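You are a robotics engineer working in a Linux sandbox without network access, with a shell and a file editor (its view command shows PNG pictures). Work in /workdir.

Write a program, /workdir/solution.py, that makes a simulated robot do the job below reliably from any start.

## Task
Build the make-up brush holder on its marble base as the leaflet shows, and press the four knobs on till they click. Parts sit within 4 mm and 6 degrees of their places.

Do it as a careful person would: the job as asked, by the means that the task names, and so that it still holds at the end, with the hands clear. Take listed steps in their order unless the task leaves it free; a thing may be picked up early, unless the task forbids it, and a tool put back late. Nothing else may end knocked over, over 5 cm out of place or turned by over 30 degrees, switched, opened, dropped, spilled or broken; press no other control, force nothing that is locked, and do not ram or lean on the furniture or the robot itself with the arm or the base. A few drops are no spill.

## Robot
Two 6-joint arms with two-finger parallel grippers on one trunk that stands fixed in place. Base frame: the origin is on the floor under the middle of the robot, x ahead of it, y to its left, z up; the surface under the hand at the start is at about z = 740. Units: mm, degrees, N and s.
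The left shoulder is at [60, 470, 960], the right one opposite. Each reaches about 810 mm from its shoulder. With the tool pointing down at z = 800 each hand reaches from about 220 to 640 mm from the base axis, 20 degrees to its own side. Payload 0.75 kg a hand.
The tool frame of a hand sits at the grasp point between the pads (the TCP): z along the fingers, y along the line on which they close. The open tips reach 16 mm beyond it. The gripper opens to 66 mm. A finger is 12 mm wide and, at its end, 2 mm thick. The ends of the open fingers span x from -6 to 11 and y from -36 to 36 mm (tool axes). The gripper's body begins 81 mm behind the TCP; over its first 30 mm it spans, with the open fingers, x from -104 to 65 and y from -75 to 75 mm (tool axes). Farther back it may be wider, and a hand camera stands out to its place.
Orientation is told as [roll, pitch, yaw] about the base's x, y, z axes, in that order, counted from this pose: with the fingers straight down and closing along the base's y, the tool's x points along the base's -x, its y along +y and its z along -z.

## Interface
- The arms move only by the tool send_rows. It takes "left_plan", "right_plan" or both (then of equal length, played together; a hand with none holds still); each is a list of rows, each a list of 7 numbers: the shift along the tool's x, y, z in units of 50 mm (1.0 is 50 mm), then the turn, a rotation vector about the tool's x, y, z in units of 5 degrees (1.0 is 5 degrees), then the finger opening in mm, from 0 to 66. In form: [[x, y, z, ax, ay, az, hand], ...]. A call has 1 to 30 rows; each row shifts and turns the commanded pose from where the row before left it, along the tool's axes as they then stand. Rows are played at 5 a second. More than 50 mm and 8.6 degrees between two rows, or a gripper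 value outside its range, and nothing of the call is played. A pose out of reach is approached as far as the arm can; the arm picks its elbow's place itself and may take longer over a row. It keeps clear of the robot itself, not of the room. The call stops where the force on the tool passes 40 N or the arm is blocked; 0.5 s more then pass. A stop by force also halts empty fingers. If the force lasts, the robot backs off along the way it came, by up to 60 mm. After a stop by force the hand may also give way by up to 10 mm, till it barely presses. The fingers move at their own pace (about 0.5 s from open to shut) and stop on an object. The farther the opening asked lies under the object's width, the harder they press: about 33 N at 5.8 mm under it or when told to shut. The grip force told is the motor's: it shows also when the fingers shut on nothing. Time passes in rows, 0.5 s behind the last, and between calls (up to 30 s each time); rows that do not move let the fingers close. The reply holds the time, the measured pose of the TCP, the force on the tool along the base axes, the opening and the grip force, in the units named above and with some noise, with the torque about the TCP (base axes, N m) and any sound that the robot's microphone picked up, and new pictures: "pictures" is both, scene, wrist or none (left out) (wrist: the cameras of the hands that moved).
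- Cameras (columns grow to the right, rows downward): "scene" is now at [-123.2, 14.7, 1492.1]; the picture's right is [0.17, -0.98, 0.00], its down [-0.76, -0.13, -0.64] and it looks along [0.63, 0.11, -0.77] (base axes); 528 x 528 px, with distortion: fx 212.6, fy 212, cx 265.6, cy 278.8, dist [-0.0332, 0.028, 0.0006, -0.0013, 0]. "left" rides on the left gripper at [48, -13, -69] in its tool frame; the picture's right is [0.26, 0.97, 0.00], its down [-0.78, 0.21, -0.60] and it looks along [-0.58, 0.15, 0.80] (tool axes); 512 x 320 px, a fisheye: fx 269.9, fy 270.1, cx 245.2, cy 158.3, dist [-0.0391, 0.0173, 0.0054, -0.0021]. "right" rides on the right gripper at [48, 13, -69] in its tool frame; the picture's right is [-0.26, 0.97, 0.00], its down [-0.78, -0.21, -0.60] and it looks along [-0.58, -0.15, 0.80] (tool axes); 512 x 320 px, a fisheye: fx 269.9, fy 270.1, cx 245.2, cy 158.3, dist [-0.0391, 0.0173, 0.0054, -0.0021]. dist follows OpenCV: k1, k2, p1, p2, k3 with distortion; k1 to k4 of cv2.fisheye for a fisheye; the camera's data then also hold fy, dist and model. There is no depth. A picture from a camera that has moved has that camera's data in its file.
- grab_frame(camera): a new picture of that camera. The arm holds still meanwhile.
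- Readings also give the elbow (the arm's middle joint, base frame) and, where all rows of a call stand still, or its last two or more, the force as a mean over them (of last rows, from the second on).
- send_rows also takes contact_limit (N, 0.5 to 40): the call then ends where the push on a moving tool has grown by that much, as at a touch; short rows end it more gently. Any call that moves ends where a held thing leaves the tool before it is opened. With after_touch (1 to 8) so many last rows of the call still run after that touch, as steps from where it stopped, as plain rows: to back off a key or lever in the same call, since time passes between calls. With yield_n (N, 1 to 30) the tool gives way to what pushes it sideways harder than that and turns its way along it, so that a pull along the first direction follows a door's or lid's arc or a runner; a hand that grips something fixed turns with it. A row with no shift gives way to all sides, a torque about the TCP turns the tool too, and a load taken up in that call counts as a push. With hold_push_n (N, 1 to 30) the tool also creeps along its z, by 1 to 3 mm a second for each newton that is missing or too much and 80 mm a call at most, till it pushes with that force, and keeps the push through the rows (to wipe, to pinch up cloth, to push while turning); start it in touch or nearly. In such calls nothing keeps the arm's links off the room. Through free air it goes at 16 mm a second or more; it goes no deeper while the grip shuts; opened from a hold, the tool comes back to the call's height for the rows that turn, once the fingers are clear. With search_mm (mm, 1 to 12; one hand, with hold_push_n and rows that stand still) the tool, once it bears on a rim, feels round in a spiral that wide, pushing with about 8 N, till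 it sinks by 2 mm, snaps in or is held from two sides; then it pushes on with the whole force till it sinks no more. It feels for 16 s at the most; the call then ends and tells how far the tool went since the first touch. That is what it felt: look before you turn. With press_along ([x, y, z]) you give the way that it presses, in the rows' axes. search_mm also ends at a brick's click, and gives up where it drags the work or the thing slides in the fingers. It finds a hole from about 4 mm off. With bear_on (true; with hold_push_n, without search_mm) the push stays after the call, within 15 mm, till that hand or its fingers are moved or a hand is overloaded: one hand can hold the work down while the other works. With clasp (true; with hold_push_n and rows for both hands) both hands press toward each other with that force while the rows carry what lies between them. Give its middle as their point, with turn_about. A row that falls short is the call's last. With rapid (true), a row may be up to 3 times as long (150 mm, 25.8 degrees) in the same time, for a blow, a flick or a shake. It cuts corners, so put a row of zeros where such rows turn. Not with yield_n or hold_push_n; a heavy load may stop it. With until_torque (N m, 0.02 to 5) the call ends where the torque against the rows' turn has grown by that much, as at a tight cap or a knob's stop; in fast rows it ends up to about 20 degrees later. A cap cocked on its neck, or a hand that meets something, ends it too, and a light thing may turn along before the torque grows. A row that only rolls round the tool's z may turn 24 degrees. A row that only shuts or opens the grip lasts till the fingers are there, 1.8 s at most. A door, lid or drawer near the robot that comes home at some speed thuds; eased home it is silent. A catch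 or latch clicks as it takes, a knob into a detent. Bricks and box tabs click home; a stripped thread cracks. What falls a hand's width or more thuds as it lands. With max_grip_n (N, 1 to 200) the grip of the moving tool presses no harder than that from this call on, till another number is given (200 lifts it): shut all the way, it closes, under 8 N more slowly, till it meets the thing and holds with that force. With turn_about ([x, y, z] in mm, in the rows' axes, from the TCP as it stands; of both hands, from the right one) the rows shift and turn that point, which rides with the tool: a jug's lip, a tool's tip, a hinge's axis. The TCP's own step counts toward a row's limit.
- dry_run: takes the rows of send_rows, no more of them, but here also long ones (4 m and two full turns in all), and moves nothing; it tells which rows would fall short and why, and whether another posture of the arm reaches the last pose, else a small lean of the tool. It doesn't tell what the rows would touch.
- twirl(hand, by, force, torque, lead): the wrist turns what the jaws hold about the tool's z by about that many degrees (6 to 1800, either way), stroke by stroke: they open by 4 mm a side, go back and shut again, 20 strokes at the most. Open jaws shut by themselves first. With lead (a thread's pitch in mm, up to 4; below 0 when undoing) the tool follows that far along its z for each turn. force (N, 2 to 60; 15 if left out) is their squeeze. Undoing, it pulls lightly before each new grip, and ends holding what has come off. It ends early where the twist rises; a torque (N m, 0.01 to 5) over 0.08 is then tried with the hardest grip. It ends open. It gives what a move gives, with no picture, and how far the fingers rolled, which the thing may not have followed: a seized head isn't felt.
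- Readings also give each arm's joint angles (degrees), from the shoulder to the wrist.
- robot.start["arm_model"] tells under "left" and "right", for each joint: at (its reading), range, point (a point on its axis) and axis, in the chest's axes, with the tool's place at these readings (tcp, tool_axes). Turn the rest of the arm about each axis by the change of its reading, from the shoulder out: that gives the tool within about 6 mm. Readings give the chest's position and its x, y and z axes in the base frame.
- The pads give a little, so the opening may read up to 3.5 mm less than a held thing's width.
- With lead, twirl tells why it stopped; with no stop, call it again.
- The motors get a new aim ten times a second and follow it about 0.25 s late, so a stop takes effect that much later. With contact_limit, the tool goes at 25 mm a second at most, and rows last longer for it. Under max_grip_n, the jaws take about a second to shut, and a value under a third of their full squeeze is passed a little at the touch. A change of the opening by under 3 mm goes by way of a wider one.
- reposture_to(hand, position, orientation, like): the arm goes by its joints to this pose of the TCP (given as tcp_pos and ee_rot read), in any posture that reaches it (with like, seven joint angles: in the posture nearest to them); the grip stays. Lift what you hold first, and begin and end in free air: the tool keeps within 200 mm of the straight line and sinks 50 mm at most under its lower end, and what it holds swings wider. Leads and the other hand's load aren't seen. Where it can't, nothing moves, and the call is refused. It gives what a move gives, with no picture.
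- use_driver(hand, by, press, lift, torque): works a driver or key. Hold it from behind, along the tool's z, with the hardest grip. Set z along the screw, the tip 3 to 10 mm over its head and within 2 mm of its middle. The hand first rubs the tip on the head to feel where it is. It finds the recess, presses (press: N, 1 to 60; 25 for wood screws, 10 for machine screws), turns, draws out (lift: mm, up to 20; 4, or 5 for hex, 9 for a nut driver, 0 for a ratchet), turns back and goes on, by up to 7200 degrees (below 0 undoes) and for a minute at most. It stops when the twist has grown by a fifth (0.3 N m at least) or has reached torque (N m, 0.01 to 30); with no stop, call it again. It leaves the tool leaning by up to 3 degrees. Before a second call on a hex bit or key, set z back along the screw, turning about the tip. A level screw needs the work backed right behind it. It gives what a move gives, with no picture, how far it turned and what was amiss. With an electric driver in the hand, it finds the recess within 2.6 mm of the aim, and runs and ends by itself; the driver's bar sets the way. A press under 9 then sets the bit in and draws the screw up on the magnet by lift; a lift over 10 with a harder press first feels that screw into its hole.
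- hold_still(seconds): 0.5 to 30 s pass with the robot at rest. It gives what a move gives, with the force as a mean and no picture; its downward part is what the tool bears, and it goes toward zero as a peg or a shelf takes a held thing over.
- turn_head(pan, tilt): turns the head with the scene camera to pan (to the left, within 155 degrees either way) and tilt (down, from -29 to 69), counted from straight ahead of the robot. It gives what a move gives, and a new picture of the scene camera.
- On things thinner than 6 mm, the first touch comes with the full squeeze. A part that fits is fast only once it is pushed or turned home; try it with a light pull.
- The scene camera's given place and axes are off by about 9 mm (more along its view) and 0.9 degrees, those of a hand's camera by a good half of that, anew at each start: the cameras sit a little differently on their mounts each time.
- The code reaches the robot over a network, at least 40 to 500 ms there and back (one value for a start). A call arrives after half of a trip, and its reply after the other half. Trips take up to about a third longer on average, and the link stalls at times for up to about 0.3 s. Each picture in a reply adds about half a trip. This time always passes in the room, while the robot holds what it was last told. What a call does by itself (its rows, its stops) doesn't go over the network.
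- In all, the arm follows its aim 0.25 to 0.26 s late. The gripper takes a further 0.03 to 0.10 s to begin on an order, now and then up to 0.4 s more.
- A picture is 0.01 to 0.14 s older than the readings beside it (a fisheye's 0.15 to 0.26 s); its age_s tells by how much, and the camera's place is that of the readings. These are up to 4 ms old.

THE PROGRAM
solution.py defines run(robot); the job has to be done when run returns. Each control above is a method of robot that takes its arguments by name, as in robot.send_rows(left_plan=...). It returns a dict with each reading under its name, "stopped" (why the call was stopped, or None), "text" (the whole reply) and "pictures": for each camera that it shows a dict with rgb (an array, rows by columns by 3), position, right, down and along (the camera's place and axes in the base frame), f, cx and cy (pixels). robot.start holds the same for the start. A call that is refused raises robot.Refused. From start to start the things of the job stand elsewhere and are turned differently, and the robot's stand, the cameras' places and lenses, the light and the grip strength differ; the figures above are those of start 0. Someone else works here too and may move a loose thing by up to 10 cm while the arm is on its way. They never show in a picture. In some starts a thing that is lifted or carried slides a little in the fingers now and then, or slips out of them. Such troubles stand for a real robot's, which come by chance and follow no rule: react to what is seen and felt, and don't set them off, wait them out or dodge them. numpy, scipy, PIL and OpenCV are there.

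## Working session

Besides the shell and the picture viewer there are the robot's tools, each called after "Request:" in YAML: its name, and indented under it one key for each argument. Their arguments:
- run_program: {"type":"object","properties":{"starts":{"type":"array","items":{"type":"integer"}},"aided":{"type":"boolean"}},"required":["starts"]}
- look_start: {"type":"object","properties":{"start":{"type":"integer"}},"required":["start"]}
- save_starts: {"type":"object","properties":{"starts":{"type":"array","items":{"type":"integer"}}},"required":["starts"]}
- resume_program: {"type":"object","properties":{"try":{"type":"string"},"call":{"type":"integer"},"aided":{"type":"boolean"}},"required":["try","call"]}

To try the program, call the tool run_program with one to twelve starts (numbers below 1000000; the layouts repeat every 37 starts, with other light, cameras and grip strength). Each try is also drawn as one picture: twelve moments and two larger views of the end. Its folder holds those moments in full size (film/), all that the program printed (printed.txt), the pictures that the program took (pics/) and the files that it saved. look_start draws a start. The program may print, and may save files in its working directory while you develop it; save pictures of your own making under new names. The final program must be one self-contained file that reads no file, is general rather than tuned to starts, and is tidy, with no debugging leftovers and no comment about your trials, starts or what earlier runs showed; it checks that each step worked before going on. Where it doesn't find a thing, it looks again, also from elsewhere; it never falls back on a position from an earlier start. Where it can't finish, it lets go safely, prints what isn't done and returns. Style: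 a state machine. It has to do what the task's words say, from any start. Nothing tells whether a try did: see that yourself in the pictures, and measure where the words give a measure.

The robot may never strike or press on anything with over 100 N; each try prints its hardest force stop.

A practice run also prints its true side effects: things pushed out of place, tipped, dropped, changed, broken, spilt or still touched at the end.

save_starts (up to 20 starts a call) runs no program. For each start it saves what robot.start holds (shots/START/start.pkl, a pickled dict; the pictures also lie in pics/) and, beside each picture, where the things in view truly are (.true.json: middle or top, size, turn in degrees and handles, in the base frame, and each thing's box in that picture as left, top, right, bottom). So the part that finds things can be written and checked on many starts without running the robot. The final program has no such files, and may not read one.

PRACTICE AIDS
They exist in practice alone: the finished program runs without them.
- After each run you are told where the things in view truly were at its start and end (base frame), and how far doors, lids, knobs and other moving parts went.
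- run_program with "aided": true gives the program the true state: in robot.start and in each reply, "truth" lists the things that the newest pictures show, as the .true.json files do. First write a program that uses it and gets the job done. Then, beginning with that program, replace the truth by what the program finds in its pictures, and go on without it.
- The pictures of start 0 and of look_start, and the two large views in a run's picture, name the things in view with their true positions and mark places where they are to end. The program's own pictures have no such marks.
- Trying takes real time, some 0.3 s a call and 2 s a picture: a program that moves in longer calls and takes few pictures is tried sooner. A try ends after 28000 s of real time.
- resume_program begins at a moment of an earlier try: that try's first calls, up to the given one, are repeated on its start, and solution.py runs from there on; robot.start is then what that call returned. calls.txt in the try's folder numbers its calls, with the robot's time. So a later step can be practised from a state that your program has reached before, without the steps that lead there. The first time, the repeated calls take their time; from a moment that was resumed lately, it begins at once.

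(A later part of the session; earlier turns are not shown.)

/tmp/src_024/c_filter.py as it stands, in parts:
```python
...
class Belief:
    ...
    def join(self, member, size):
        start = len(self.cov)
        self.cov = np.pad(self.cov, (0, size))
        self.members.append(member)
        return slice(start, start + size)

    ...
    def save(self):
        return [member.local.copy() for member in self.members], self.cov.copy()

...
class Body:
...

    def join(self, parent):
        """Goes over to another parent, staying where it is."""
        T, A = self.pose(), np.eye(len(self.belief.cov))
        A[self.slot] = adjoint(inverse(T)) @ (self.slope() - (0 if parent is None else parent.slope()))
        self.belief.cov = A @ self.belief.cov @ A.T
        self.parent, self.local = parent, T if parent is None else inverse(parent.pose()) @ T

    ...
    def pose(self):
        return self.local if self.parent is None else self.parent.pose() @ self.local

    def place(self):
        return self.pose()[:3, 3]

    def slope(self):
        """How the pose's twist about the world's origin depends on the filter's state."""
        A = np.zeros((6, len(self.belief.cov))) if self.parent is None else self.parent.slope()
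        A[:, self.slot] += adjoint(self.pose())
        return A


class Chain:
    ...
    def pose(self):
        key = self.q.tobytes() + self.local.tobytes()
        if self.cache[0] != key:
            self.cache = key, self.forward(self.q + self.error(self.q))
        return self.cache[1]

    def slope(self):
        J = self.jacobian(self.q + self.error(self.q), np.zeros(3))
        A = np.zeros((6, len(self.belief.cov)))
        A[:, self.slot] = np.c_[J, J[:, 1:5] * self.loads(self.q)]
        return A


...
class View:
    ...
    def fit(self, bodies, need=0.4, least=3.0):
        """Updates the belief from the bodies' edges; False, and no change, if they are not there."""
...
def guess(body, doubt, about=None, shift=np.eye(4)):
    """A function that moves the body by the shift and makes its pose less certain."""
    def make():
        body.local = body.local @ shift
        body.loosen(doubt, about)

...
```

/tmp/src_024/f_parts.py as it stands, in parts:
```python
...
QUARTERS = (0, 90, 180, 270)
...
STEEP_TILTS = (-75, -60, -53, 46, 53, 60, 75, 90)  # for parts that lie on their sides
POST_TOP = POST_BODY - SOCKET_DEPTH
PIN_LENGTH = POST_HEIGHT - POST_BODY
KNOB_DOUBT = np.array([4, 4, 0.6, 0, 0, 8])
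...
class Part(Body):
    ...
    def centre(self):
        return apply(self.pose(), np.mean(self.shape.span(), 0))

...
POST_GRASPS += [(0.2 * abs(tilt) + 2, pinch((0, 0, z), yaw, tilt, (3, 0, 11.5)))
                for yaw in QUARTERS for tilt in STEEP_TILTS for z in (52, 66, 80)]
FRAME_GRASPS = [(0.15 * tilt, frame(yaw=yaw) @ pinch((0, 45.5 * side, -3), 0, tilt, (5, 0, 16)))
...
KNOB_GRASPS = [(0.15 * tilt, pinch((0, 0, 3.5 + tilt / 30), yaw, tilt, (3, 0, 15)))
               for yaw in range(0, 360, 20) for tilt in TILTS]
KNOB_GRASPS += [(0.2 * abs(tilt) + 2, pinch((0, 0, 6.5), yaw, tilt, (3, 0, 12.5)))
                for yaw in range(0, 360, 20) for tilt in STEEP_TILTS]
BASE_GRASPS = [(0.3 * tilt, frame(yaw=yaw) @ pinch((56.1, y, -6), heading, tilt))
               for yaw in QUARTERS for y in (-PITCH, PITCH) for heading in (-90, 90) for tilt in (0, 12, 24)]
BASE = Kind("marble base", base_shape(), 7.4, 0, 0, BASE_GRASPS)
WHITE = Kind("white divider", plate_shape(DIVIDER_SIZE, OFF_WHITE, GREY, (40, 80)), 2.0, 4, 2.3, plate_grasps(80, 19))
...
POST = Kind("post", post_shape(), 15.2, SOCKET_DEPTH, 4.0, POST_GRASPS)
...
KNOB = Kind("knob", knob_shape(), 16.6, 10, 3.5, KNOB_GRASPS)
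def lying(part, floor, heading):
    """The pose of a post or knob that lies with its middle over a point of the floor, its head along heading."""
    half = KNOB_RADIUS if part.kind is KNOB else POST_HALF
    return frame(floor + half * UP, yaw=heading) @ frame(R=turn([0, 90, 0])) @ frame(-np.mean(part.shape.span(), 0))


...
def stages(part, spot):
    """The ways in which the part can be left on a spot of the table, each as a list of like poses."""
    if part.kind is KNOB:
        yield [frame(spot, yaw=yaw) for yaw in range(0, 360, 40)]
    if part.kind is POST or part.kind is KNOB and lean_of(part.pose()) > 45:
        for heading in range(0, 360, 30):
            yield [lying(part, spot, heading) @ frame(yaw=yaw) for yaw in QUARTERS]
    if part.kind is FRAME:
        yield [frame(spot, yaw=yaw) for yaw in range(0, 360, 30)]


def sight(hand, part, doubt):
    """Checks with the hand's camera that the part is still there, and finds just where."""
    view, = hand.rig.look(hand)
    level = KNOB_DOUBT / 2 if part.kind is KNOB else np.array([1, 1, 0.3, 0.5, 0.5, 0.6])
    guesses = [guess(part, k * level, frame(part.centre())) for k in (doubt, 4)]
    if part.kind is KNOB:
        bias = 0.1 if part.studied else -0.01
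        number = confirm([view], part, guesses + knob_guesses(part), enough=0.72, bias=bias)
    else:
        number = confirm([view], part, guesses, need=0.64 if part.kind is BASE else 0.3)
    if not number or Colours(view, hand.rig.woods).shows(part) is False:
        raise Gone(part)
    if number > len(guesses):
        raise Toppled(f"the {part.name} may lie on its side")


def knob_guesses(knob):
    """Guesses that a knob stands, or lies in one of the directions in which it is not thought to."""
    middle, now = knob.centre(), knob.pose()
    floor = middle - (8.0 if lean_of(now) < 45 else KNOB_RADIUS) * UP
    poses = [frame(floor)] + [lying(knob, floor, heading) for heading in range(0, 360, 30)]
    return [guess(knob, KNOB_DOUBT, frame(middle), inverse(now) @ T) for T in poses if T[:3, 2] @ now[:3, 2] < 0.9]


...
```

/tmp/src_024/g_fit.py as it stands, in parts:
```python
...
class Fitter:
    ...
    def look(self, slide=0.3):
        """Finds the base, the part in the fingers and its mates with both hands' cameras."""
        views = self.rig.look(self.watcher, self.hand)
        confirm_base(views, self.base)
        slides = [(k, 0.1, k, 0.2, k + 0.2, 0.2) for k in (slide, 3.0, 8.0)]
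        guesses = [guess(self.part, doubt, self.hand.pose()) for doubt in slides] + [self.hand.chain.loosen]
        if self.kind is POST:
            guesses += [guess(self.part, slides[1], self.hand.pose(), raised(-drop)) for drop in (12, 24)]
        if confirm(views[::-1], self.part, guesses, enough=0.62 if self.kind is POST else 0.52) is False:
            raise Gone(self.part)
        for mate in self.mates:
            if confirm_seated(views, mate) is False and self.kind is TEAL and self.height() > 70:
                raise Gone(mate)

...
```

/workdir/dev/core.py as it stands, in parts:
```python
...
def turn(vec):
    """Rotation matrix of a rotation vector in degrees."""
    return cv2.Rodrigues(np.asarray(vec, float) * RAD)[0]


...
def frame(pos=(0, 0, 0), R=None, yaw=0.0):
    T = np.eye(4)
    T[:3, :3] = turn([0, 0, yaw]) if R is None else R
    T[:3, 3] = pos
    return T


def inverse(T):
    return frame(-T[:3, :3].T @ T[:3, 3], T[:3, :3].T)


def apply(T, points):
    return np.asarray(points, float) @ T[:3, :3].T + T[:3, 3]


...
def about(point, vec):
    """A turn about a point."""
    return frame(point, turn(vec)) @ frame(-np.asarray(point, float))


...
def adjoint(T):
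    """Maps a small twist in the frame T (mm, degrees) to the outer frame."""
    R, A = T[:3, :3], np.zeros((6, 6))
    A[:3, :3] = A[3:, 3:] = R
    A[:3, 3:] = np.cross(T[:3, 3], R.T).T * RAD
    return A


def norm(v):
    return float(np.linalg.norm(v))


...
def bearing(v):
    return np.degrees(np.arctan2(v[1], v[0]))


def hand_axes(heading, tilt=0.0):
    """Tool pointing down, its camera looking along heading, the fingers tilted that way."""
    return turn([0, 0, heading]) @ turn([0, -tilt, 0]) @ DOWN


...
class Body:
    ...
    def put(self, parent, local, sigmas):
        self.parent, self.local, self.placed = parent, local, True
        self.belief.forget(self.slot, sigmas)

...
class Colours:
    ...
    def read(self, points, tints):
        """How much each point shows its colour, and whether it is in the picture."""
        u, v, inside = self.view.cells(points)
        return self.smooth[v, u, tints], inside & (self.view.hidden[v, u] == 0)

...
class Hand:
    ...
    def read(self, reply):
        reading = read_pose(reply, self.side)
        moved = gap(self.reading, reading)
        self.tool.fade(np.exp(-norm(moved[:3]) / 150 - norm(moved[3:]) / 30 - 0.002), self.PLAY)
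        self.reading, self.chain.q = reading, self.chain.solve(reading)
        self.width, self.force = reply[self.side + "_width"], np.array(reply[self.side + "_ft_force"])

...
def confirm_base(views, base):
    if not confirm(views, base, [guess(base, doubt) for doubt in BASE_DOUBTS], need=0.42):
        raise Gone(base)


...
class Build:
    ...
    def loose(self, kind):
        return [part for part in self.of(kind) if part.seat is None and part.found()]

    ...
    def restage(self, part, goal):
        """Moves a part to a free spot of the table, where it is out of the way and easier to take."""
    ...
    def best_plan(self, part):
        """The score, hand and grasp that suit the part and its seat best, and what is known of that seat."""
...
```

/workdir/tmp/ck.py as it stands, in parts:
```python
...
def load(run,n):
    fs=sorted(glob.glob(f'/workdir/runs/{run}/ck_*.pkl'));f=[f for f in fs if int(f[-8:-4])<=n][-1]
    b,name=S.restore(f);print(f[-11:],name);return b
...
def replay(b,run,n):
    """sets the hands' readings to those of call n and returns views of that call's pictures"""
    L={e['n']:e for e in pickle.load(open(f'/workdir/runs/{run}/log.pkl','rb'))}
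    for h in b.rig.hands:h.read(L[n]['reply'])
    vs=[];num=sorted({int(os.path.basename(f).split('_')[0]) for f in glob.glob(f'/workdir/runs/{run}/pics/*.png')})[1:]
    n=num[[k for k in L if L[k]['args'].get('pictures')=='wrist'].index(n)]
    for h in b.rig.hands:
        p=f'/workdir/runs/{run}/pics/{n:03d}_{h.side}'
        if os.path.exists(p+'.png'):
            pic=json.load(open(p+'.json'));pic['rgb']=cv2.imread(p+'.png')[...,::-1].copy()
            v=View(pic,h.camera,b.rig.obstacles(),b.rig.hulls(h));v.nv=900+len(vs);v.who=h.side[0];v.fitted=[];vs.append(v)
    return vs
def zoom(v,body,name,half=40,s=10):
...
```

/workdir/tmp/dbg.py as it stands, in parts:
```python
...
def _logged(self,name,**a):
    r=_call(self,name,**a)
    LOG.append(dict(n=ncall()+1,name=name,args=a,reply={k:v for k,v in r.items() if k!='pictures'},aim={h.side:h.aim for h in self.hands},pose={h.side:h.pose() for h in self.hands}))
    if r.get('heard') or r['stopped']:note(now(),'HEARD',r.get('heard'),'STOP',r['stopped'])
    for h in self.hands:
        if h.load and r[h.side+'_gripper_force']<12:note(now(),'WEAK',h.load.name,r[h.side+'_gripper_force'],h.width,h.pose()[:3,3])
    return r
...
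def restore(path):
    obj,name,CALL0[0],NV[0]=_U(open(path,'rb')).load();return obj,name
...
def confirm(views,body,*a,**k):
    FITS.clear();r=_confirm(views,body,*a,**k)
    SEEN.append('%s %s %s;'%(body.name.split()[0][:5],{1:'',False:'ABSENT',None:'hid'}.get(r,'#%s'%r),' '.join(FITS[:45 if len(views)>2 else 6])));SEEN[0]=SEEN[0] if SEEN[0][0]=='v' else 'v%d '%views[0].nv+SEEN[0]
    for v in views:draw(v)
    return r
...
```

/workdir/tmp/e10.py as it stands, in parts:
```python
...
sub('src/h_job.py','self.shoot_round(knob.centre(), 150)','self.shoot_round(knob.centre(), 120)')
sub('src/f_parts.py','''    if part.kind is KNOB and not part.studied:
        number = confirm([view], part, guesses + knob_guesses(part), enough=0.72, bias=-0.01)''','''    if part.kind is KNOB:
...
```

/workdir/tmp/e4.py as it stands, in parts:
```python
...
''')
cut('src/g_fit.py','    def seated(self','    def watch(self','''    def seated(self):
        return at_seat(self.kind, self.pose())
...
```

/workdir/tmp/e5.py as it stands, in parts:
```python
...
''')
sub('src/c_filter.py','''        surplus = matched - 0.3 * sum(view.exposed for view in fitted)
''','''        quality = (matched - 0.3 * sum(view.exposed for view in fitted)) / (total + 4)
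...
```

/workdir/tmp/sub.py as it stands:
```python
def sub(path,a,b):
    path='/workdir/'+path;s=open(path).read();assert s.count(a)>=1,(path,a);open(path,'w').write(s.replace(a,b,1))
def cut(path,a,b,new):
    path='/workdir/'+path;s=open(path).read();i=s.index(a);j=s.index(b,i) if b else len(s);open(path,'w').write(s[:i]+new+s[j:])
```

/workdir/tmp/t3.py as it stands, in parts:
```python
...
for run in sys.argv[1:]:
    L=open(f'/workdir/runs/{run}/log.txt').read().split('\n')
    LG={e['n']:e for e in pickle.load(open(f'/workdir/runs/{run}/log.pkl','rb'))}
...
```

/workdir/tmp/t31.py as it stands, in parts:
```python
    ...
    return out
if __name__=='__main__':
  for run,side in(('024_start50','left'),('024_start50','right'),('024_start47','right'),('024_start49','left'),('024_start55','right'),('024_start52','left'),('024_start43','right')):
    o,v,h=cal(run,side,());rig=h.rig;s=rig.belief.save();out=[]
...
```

View /workdir/tmp/m.png

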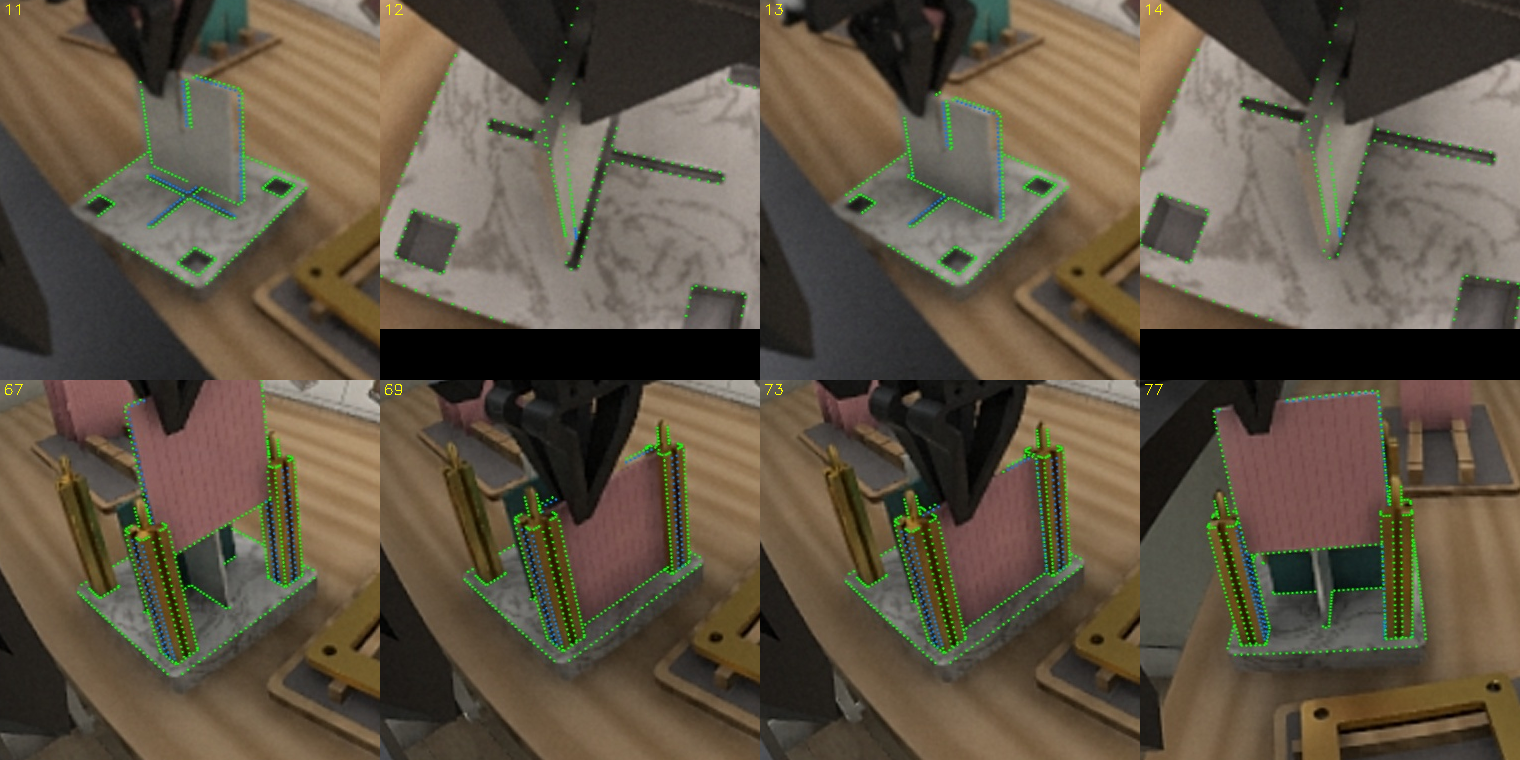

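```bash
cd /workdir; awk '/pick pink/{n++} n==2' runs/024_start55/log.txt | sed 's/marbl[^;]*;//' | grep -v "== " | cut -c1-200 | sed -n '1,3p;11,20p'; cd tmp; cat > t33.py <<'EOF'
from ck import *
def go(run,ck,n,tag,half=48):
    b=load(run,ck);f=b.fitter
    L={e['n']:e for e in pickle.load(open(f'/workdir/runs/{run}/log.pkl','rb'))}
    for j in L:
        if ck<j<n:
            for h in b.rig.hands:h.read(L[j]['reply'])
    vs=replay(b,run,n);vs=vs if f.watcher.side=='left' else vs[::-1]
    confirm_base(vs,b.base)
    for k,v in enumerate(vs):zoom(v,f.part,f'z{tag}{k}.png',half,int(380/half))
    return b,vs
if __name__=='__main__':
    go('024_start54',59,62,0);go('024_start55',314,317,1)
    cv2.imwrite('m.png',np.vstack([np.hstack([cv2.imread(f'z{t}{k}.png') for k in(0,1)]) for t in(0,1)]))
EOF
ls ../runs/024_start55 | grep ck_03; python t33.py
```

```text
[304 493s] pick pink pane left [439.5 335.8 753.1] lean 1 tilt 0
       v89 pink  l:0.60/15; pink  l:0.66/17;
       v91  pink ABSENT l!0.15/11 r!0.08/9 l!0.24/12 r!0.13/10 l!0.26/11 r!0.38/10;
       v99  pink #2 l!0.25/11 r!0.15/10 l!0.25/11 r:0.41/10 l!0.27/11 r:0.41/10; post  r:0.60/12 l:0.46/5; post  r:0.54/13 l!0.00/1 r:0.54/13 l!0.00/1;
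[329 530s] look [-28.   -3.2  98.9  -1.1  20.1  -0.2] [0.7 0.7 0.6] [ 0.  -0.1  0.1  0.2 -0.2 -0. ] [-0.1 -0.   0.3 -0.4 -0.1 -0.2]
[330 532s] hover [ -0.3   0.3 105.1   0.4   0.3   0.1]
[331 534s] hover [ 0.6 -0.6 88.6  0.2 -3.  -0.1]
       v101  pink  l:0.56/12 r:0.60/9; post  r:0.61/10 l!0.00/0; post  r:0.53/13 l:0.79/7;
[332 535s] look [-0.7  0.2 88.8  1.  -1.7 -0. ] [0.5 0.3 0.3] [ 0.1 -0.1  0.1  0.1 -0.4  0.1] [-0.1  0.   0.3 -0.4 -0.1 -0.3]
[333 536s] hover [ 0.5 -0.7 88.1 -0.1 -3.2  0.3]
[334 538s] press [ 0.5 -0.1 82.1 -0.1 -3.1  0.2]
[335 541s] press [-0.   0.6 77.4  0.  -0.4  0.4]
[336 542s] press [-0.3  0.6 62.   0.2 -0.1  0.1]
ck_0304.pkl
ck_0314.pkl
ck_0317.pkl
ck_0319.pkl
ck_0320.pkl
ck_0322.pkl
ck_0323.pkl
ck_0325.pkl
ck_0326.pkl
ck_0328.pkl
ck_0347.pkl
ck_0357.pkl
ck_0383.pkl
ck_0393.pkl
ck_0059.pkl carry
ck_0314.pkl carry
```

View /workdir/tmp/m.png

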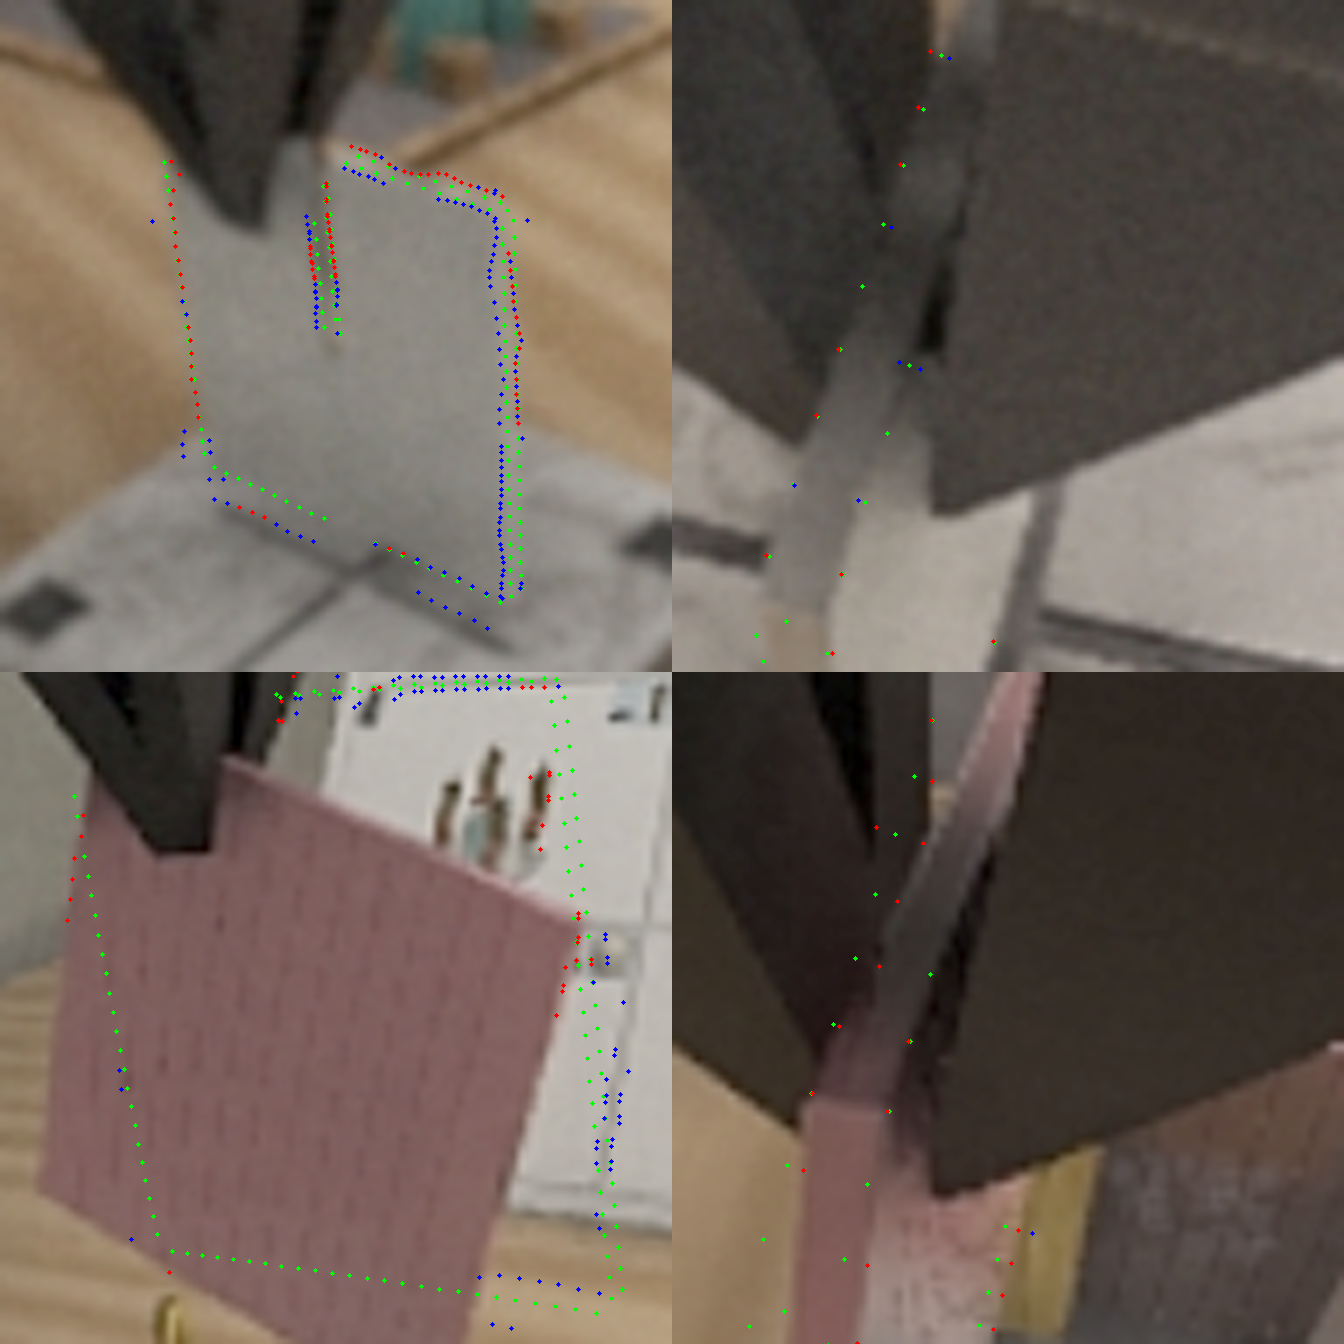

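```bash
cd /workdir/tmp; python - <<'EOF'
from sub import *
sub('src/c_filter.py','''    def join(self, parent):
        """Goes over to another parent, staying where it is."""
        T, A = self.pose(), np.eye(len(self.belief.cov))
        A[self.slot] = adjoint(inverse(T)) @ (self.slope() - (0 if parent is None else parent.slope()))
''','''    def join(self, parent, shift=np.eye(4)):
        """Goes over to a parent, staying where it is or moving by a shift; its doubt stays as it lies."""
        T, A = self.pose() @ shift, np.eye(len(self.belief.cov))
        A[self.slot] = adjoint(inverse(T)) @ (self.slope() - (0 if parent is None else parent.slope()))
''')
sub('src/c_filter.py','''        body.local = body.local @ shift
        body.loosen''','''        body.join(body.parent, shift)
        body.loosen''')
sub('src/g_fit.py','''        if confirm(views[::-1], self.part, guesses, enough=0.62 if self.kind is POST else 0.52) is False:
''','''        if self.kind is not KNOB:
            pad = apply(inverse(self.part.local), (3, 0, 8))
            swings = [about(pad, angle * self.part.local[1, :3]) for angle in (-11, 11, -22, 22, -33, 33)]
            guesses += [guess(self.part, slides[1], self.hand.pose(), swing) for swing in swings]
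        need, enough = 0.2 if self.kind is WHITE else 0.3, 0.62 if self.kind is POST else 0.52
        if confirm(views[::-1], self.part, guesses, need, enough) is False:
''')
sub('src/f_parts.py','''                for yaw in range(0, 360, 20) for tilt in STEEP_TILTS]
''','''                for yaw in range(0, 360, 20) for tilt in STEEP_TILTS + FLAT_TILTS]
KNOB_GRASPS += [(28, frame((0, 0, 8.5), hand_axes(yaw, 90) @ turn([0, 0, roll])) @ frame((-3, 0, -12.5)))
                for yaw in range(0, 360, 10) for roll in (-90, 90)]
''')
sub('src/f_parts.py','''POST_TOP =''','''FLAT_TILTS = (-135, -120, -105, -90, 105, 120, 135)  # for those that can only be moved to a better place
POST_TOP =''')
sub('src/f_parts.py','for yaw in QUARTERS for tilt in STEEP_TILTS for z','for yaw in QUARTERS for tilt in STEEP_TILTS + FLAT_TILTS for z')
EOF
cd ..; python dev/build.py tmp/dbg.py; cd tmp; cat > t34.py <<'EOF'
from ck import *
import re,io,contextlib
def sights(run):
    L={e['n']:e for e in pickle.load(open(f'/workdir/runs/{run}/log.pkl','rb'))}
    for l in open(f'/workdir/runs/{run}/log.txt'):
        m=re.match(r'\[(\d+) \d+s\] pick knob (\w+) \[(.*)\] lean',l)
        if not m:continue
        n=int(m[1]);p=np.array(m[3].split(),float)
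        with contextlib.redirect_stdout(io.StringIO()):b=load(run,n)
        k=min(b.loose(KNOB),key=lambda k:norm(k.place()-p));h=getattr(b.rig,m[2])
        c=[j for j in L if j>n and L[j]['args'].get('pictures')=='wrist'][0]
        for j in L:
            if n<j<c:
                for g in b.rig.hands:g.read(L[j]['reply'])
        v,=replay(b,run,c);yield b,k,v,n
def quals(v,k,G):
    s=k.belief.save();out=[]
    for g in G:
        k.belief.restore(s);g();ok=v.fit([k],0.3);out.append(((v.support-.3)*v.exposed/(v.exposed+4)*ok,k.centre(),bearing(k.pose()[:3,2])))
    k.belief.restore(s);return out
if __name__=='__main__':
  for run in sys.argv[1:]:
    o=[]
    for b,k,v,n in sights(run):
        q=quals(v,k,[guess(k,d*KNOB_DOUBT/2,frame(k.centre())) for d in(1,4)]+knob_guesses(k))
        a=max(x[0] for x in q[:2]);c=max(x[0] for x in q[2:])
        o.append('%d:%.2f/%.2f%s'%(n,a,c,'*' if c>a-.01 else ''))
    print(run,*o,flush=True)
EOF
(python t34.py 024_start{40,43,45,47,49,50} > a.txt & python t34.py 024_start{51,52,53,54,55,85} > b.txt; wait); cat a.txt b.txt
```

```text
024_start40 16:-0.00/0.16* 29:0.24/0.13 432:0.18/0.17 503:0.18/0.02 530:0.14/0.23* 545:0.16/0.25* 560:0.17/0.24*
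024_start43 16:0.17/0.04 434:-0.00/0.12* 454:0.21/0.05 484:0.22/0.06 510:0.28/0.04 543:0.26/0.05
024_start45 16:0.26/0.07 397:-0.00/0.03* 404:0.20/0.05 434:-0.00/0.05* 442:0.26/0.13 467:0.18/0.06 494:0.25/0.14
024_start47 370:0.29/0.06 400:0.31/0.09 435:0.01/0.25* 448:0.37/0.25 473:0.27/0.14
024_start49 16:0.28/0.09 415:-0.00/0.00* 421:0.19/0.00 447:0.17/0.01 480:-0.00/0.06* 486:0.31/0.12 525:0.22/0.04
024_start50 469:-0.00/0.05* 475:0.33/0.12 505:0.31/0.11 534:0.33/0.23 595:0.29/0.14 621:0.35/0.22
024_start51 403:0.27/0.07 431:0.34/0.22 462:0.26/0.05 492:-0.00/0.13* 505:0.25/0.15
024_start52 404:0.17/0.04 431:0.12/0.01 440:0.08/0.02 468:0.28/0.07 509:0.27/0.04
024_start53 16:0.24/0.17 464:0.21/0.02 493:0.20/0.12 524:0.25/0.14 558:0.21/0.06
024_start54 16:0.28/0.07 439:0.24/0.00 465:0.26/0.03 492:0.28/0.12 522:0.22/0.09
024_start55 443:0.33/0.03 469:0.32/0.07 495:0.26/0.05 520:-0.00/-0.00* 527:0.19/0.19*
024_start85 421:0.25/0.02 448:0.27/0.12 481:-0.00/-0.00* 489:0.25/0.12 534:0.24/0.01
```

```bash
cd /workdir/tmp; python - <<'EOF'
from sub import *
cut('src/f_parts.py','    level = KNOB_DOUBT / 2 if','    if not number or Colours','''    if part.kind is KNOB:
        guesses, bias = [guess(part, KNOB_DOUBT, frame(part.centre()))], 0.1 if part.studied else -0.05
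        number = confirm([view], part, guesses + knob_guesses(part), enough=0.72, bias=bias)
    else:
        guesses = [guess(part, k * np.array([1, 1, 0.3, 0.5, 0.5, 0.6]), frame(part.centre())) for k in (doubt, 4)]
        number = confirm([view], part, guesses, need=0.64 if part.kind is BASE else 0.3)
''')
EOF
cd ..; python dev/build.py tmp/dbg.py; cd tmp; cat > t35.py <<'EOF'
from ck import *
import time
b=load('024_start40',500);b.misses=[];S.note=lambda *a:0;S.checkpoint=lambda *a:0
k=min(b.loose(KNOB),key=lambda k:norm(k.place()[:2]-(573,-42)))
S.pick=lambda *a:0;S.set_down=lambda h,T:0
for xy in eval(sys.argv[1]):
    o='';t=time.time()
    for hd in range(0,360,30):
        k.put(None,lying(k,np.array([*xy,740.]),hd),np.zeros(6))
        if b.best_plan(k)[3] is not None:o+='D';continue
        try:b.restage(k,b.base.pose());o+='r'
        except Trouble:o+='.'
    print(xy,o,'%.0fs'%(time.time()-t),flush=True)
EOF
(python t35.py "[(573,-42),(716,-210),(650,75),(683,-293),(300,-230)]" > a.txt & python t35.py "[(650,-65),(565,-439),(230,-120),(552,237),(600,-150)]" > b.txt; wait); cat a.txt b.txt
```

```text
ck_0500.pkl recover
(573, -42) rrrrrrDDDrrr 16s
(716, -210) rrrrr.DDDrr. 17s
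(650, 75) rrr.DDDrr.rr 14s
(683, -293) rrrrDDDDDDrr 24s
(300, -230) DDDDDDrrDDDD 13s
ck_0500.pkl recover
(650, -65) .r..r.D.D.r. 13s
(565, -439) rDDDDDDDDDDD 6s
(230, -120) DDDDrrrrrDDD 12s
(552, 237) DDDDDDDDDDDr 5s
(600, -150) rrrrrDDDDDDr 18s
```

```bash
cd /workdir; awk '/pick post/{n++} n==3' runs/024_start53/log.txt | sed 's/marbl[^;]*;//' | cut -c1-150 | grep -v "release\|check\|survey\|place_base" | head -48; grep -h WEAK runs/024_start*/log.txt
```

```text
[191 298s] pick post right [511.9 -91.5 752.2] lean 0 tilt 46
       v47 post  r:0.59/12; post  r:0.55/11;
[203 314s] == carry
       v49  post  r:0.71/13 l:0.72/26;
[207 323s] look [-0.9 -0.1 21.4 -0.7  0.9 -0.3] [0.5 0.7 0.4]
[207 323s] == seat post 0
[209 326s] hover [ 2.6  3.8 16.3  6.2 -6.   0.1]
[210 327s] press [ 3.5  3.  12.8  5.9 -6.  -0.2]
[211 328s] press [-0.4 -2.1 12.8  5.9 -5.8 -0.2]
[212 329s] press [-3.9  2.1 16.5  7.2 -5.6  0.2]
[213 330s] press [-7.5 -1.9 13.2  6.2 -5.8  0.3]
[214 330s] press [-9.  -1.1 12.9  6.5 -5.6  0.6]
       v51  post  r:0.75/13 l:0.75/26;
[215 331s] look [-8.9  0.6 13.6  7.7 -5.7  0.7] [0.6 0.7 0.3]
[215 331s] == seat post 1
[217 333s] hover [ 3.2  3.6 16.9  6.  -6.   0.2]
[218 335s] press [ 3.2  3.1 12.1  5.9 -6.   0. ]
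[219 336s] press [ 0.4 -0.2 10.3  5.9 -5.8 -0.3]
[220 338s] press [-0.3  2.9 12.   3.8 -3.4  0.4]
[221 341s] press [-0.5  5.2 11.7  1.3  0.1  0.1]
       v53  post  r:0.69/13 l:0.72/26;
[222 342s] look [-0.4  4.6 11.9  1.  -0.1  0. ] [0.5 0.7 0.4]
[222 342s] == seat post 2
[223 343s] press [-2.   5.4 23.3  1.5  0.1 -0.2]
[227 347s] hover [-3.5  2.3 16.7  6.   6.3 -0.4]
[228 348s] press [-3.6  2.8 12.   6.2  5.9  0.2]
[229 349s] press [ 0.8 -0.2 12.4  5.8  6.1  0.3]
[230 350s] press [ 4.7  2.1 14.   6.6  5.8  0.1]
[231 351s] press [ 5.4  0.1 13.   6.   6.2 -0.2]
[232 352s] press [ 6.7  1.3 13.1  6.4  5.9 -0.3]
[233 352s] press [ 8.  -0.9 13.   6.   5.9 -0.5]
[234 353s] press [ 9.3  0.5 13.   6.5  5.5 -0.3]
       v55  post  r:0.63/10 l:0.70/24;
[235 354s] look [ 9.8  1.1 14.1  7.   5.7 -0.5] [0.4 0.7 0.3]
[235 354s] == change_view
[237 359s] == carry
       v57  post  r:0.69/11 l:0.72/21;
[238 360s] look [ 9.7  0.3 13.5  6.4  5.7 -0.3] [0.4 0.4 0.3]
[238 360s] == seat post 3
[241 364s] hover [ 3.7  3.4 15.   6.  -6.3  0.3]
[242 365s] press [ 3.5  6.  12.4  6.4 -6.2  0.3]
[243 366s] press [-0.1  2.7 12.   6.1 -5.8 -0.4]
[244 367s] press [-0.6  3.5 12.5  6.3 -6.   0.1]
[245 368s] press [-0.   2.5 12.   6.1 -5.9 -0.1]
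[246 369s] press [-0.9  3.4 13.1  6.3 -5.8  0.2]
[247 369s] press [-0.2  1.5 12.   6.  -6.1  0.1]
[248 370s] press [ 0.   3.  11.9  6.5 -6.2  0.2]
[249 371s] press [-1.   0.3 11.8  5.7 -6.4  0.8]
[322 492s] WEAK pink pane 0.2 3.0 [380.3 407.9 876.5]
[514 729s] WEAK knob 0.2 17.6 [ 678.9 -292.4  806.9]
```

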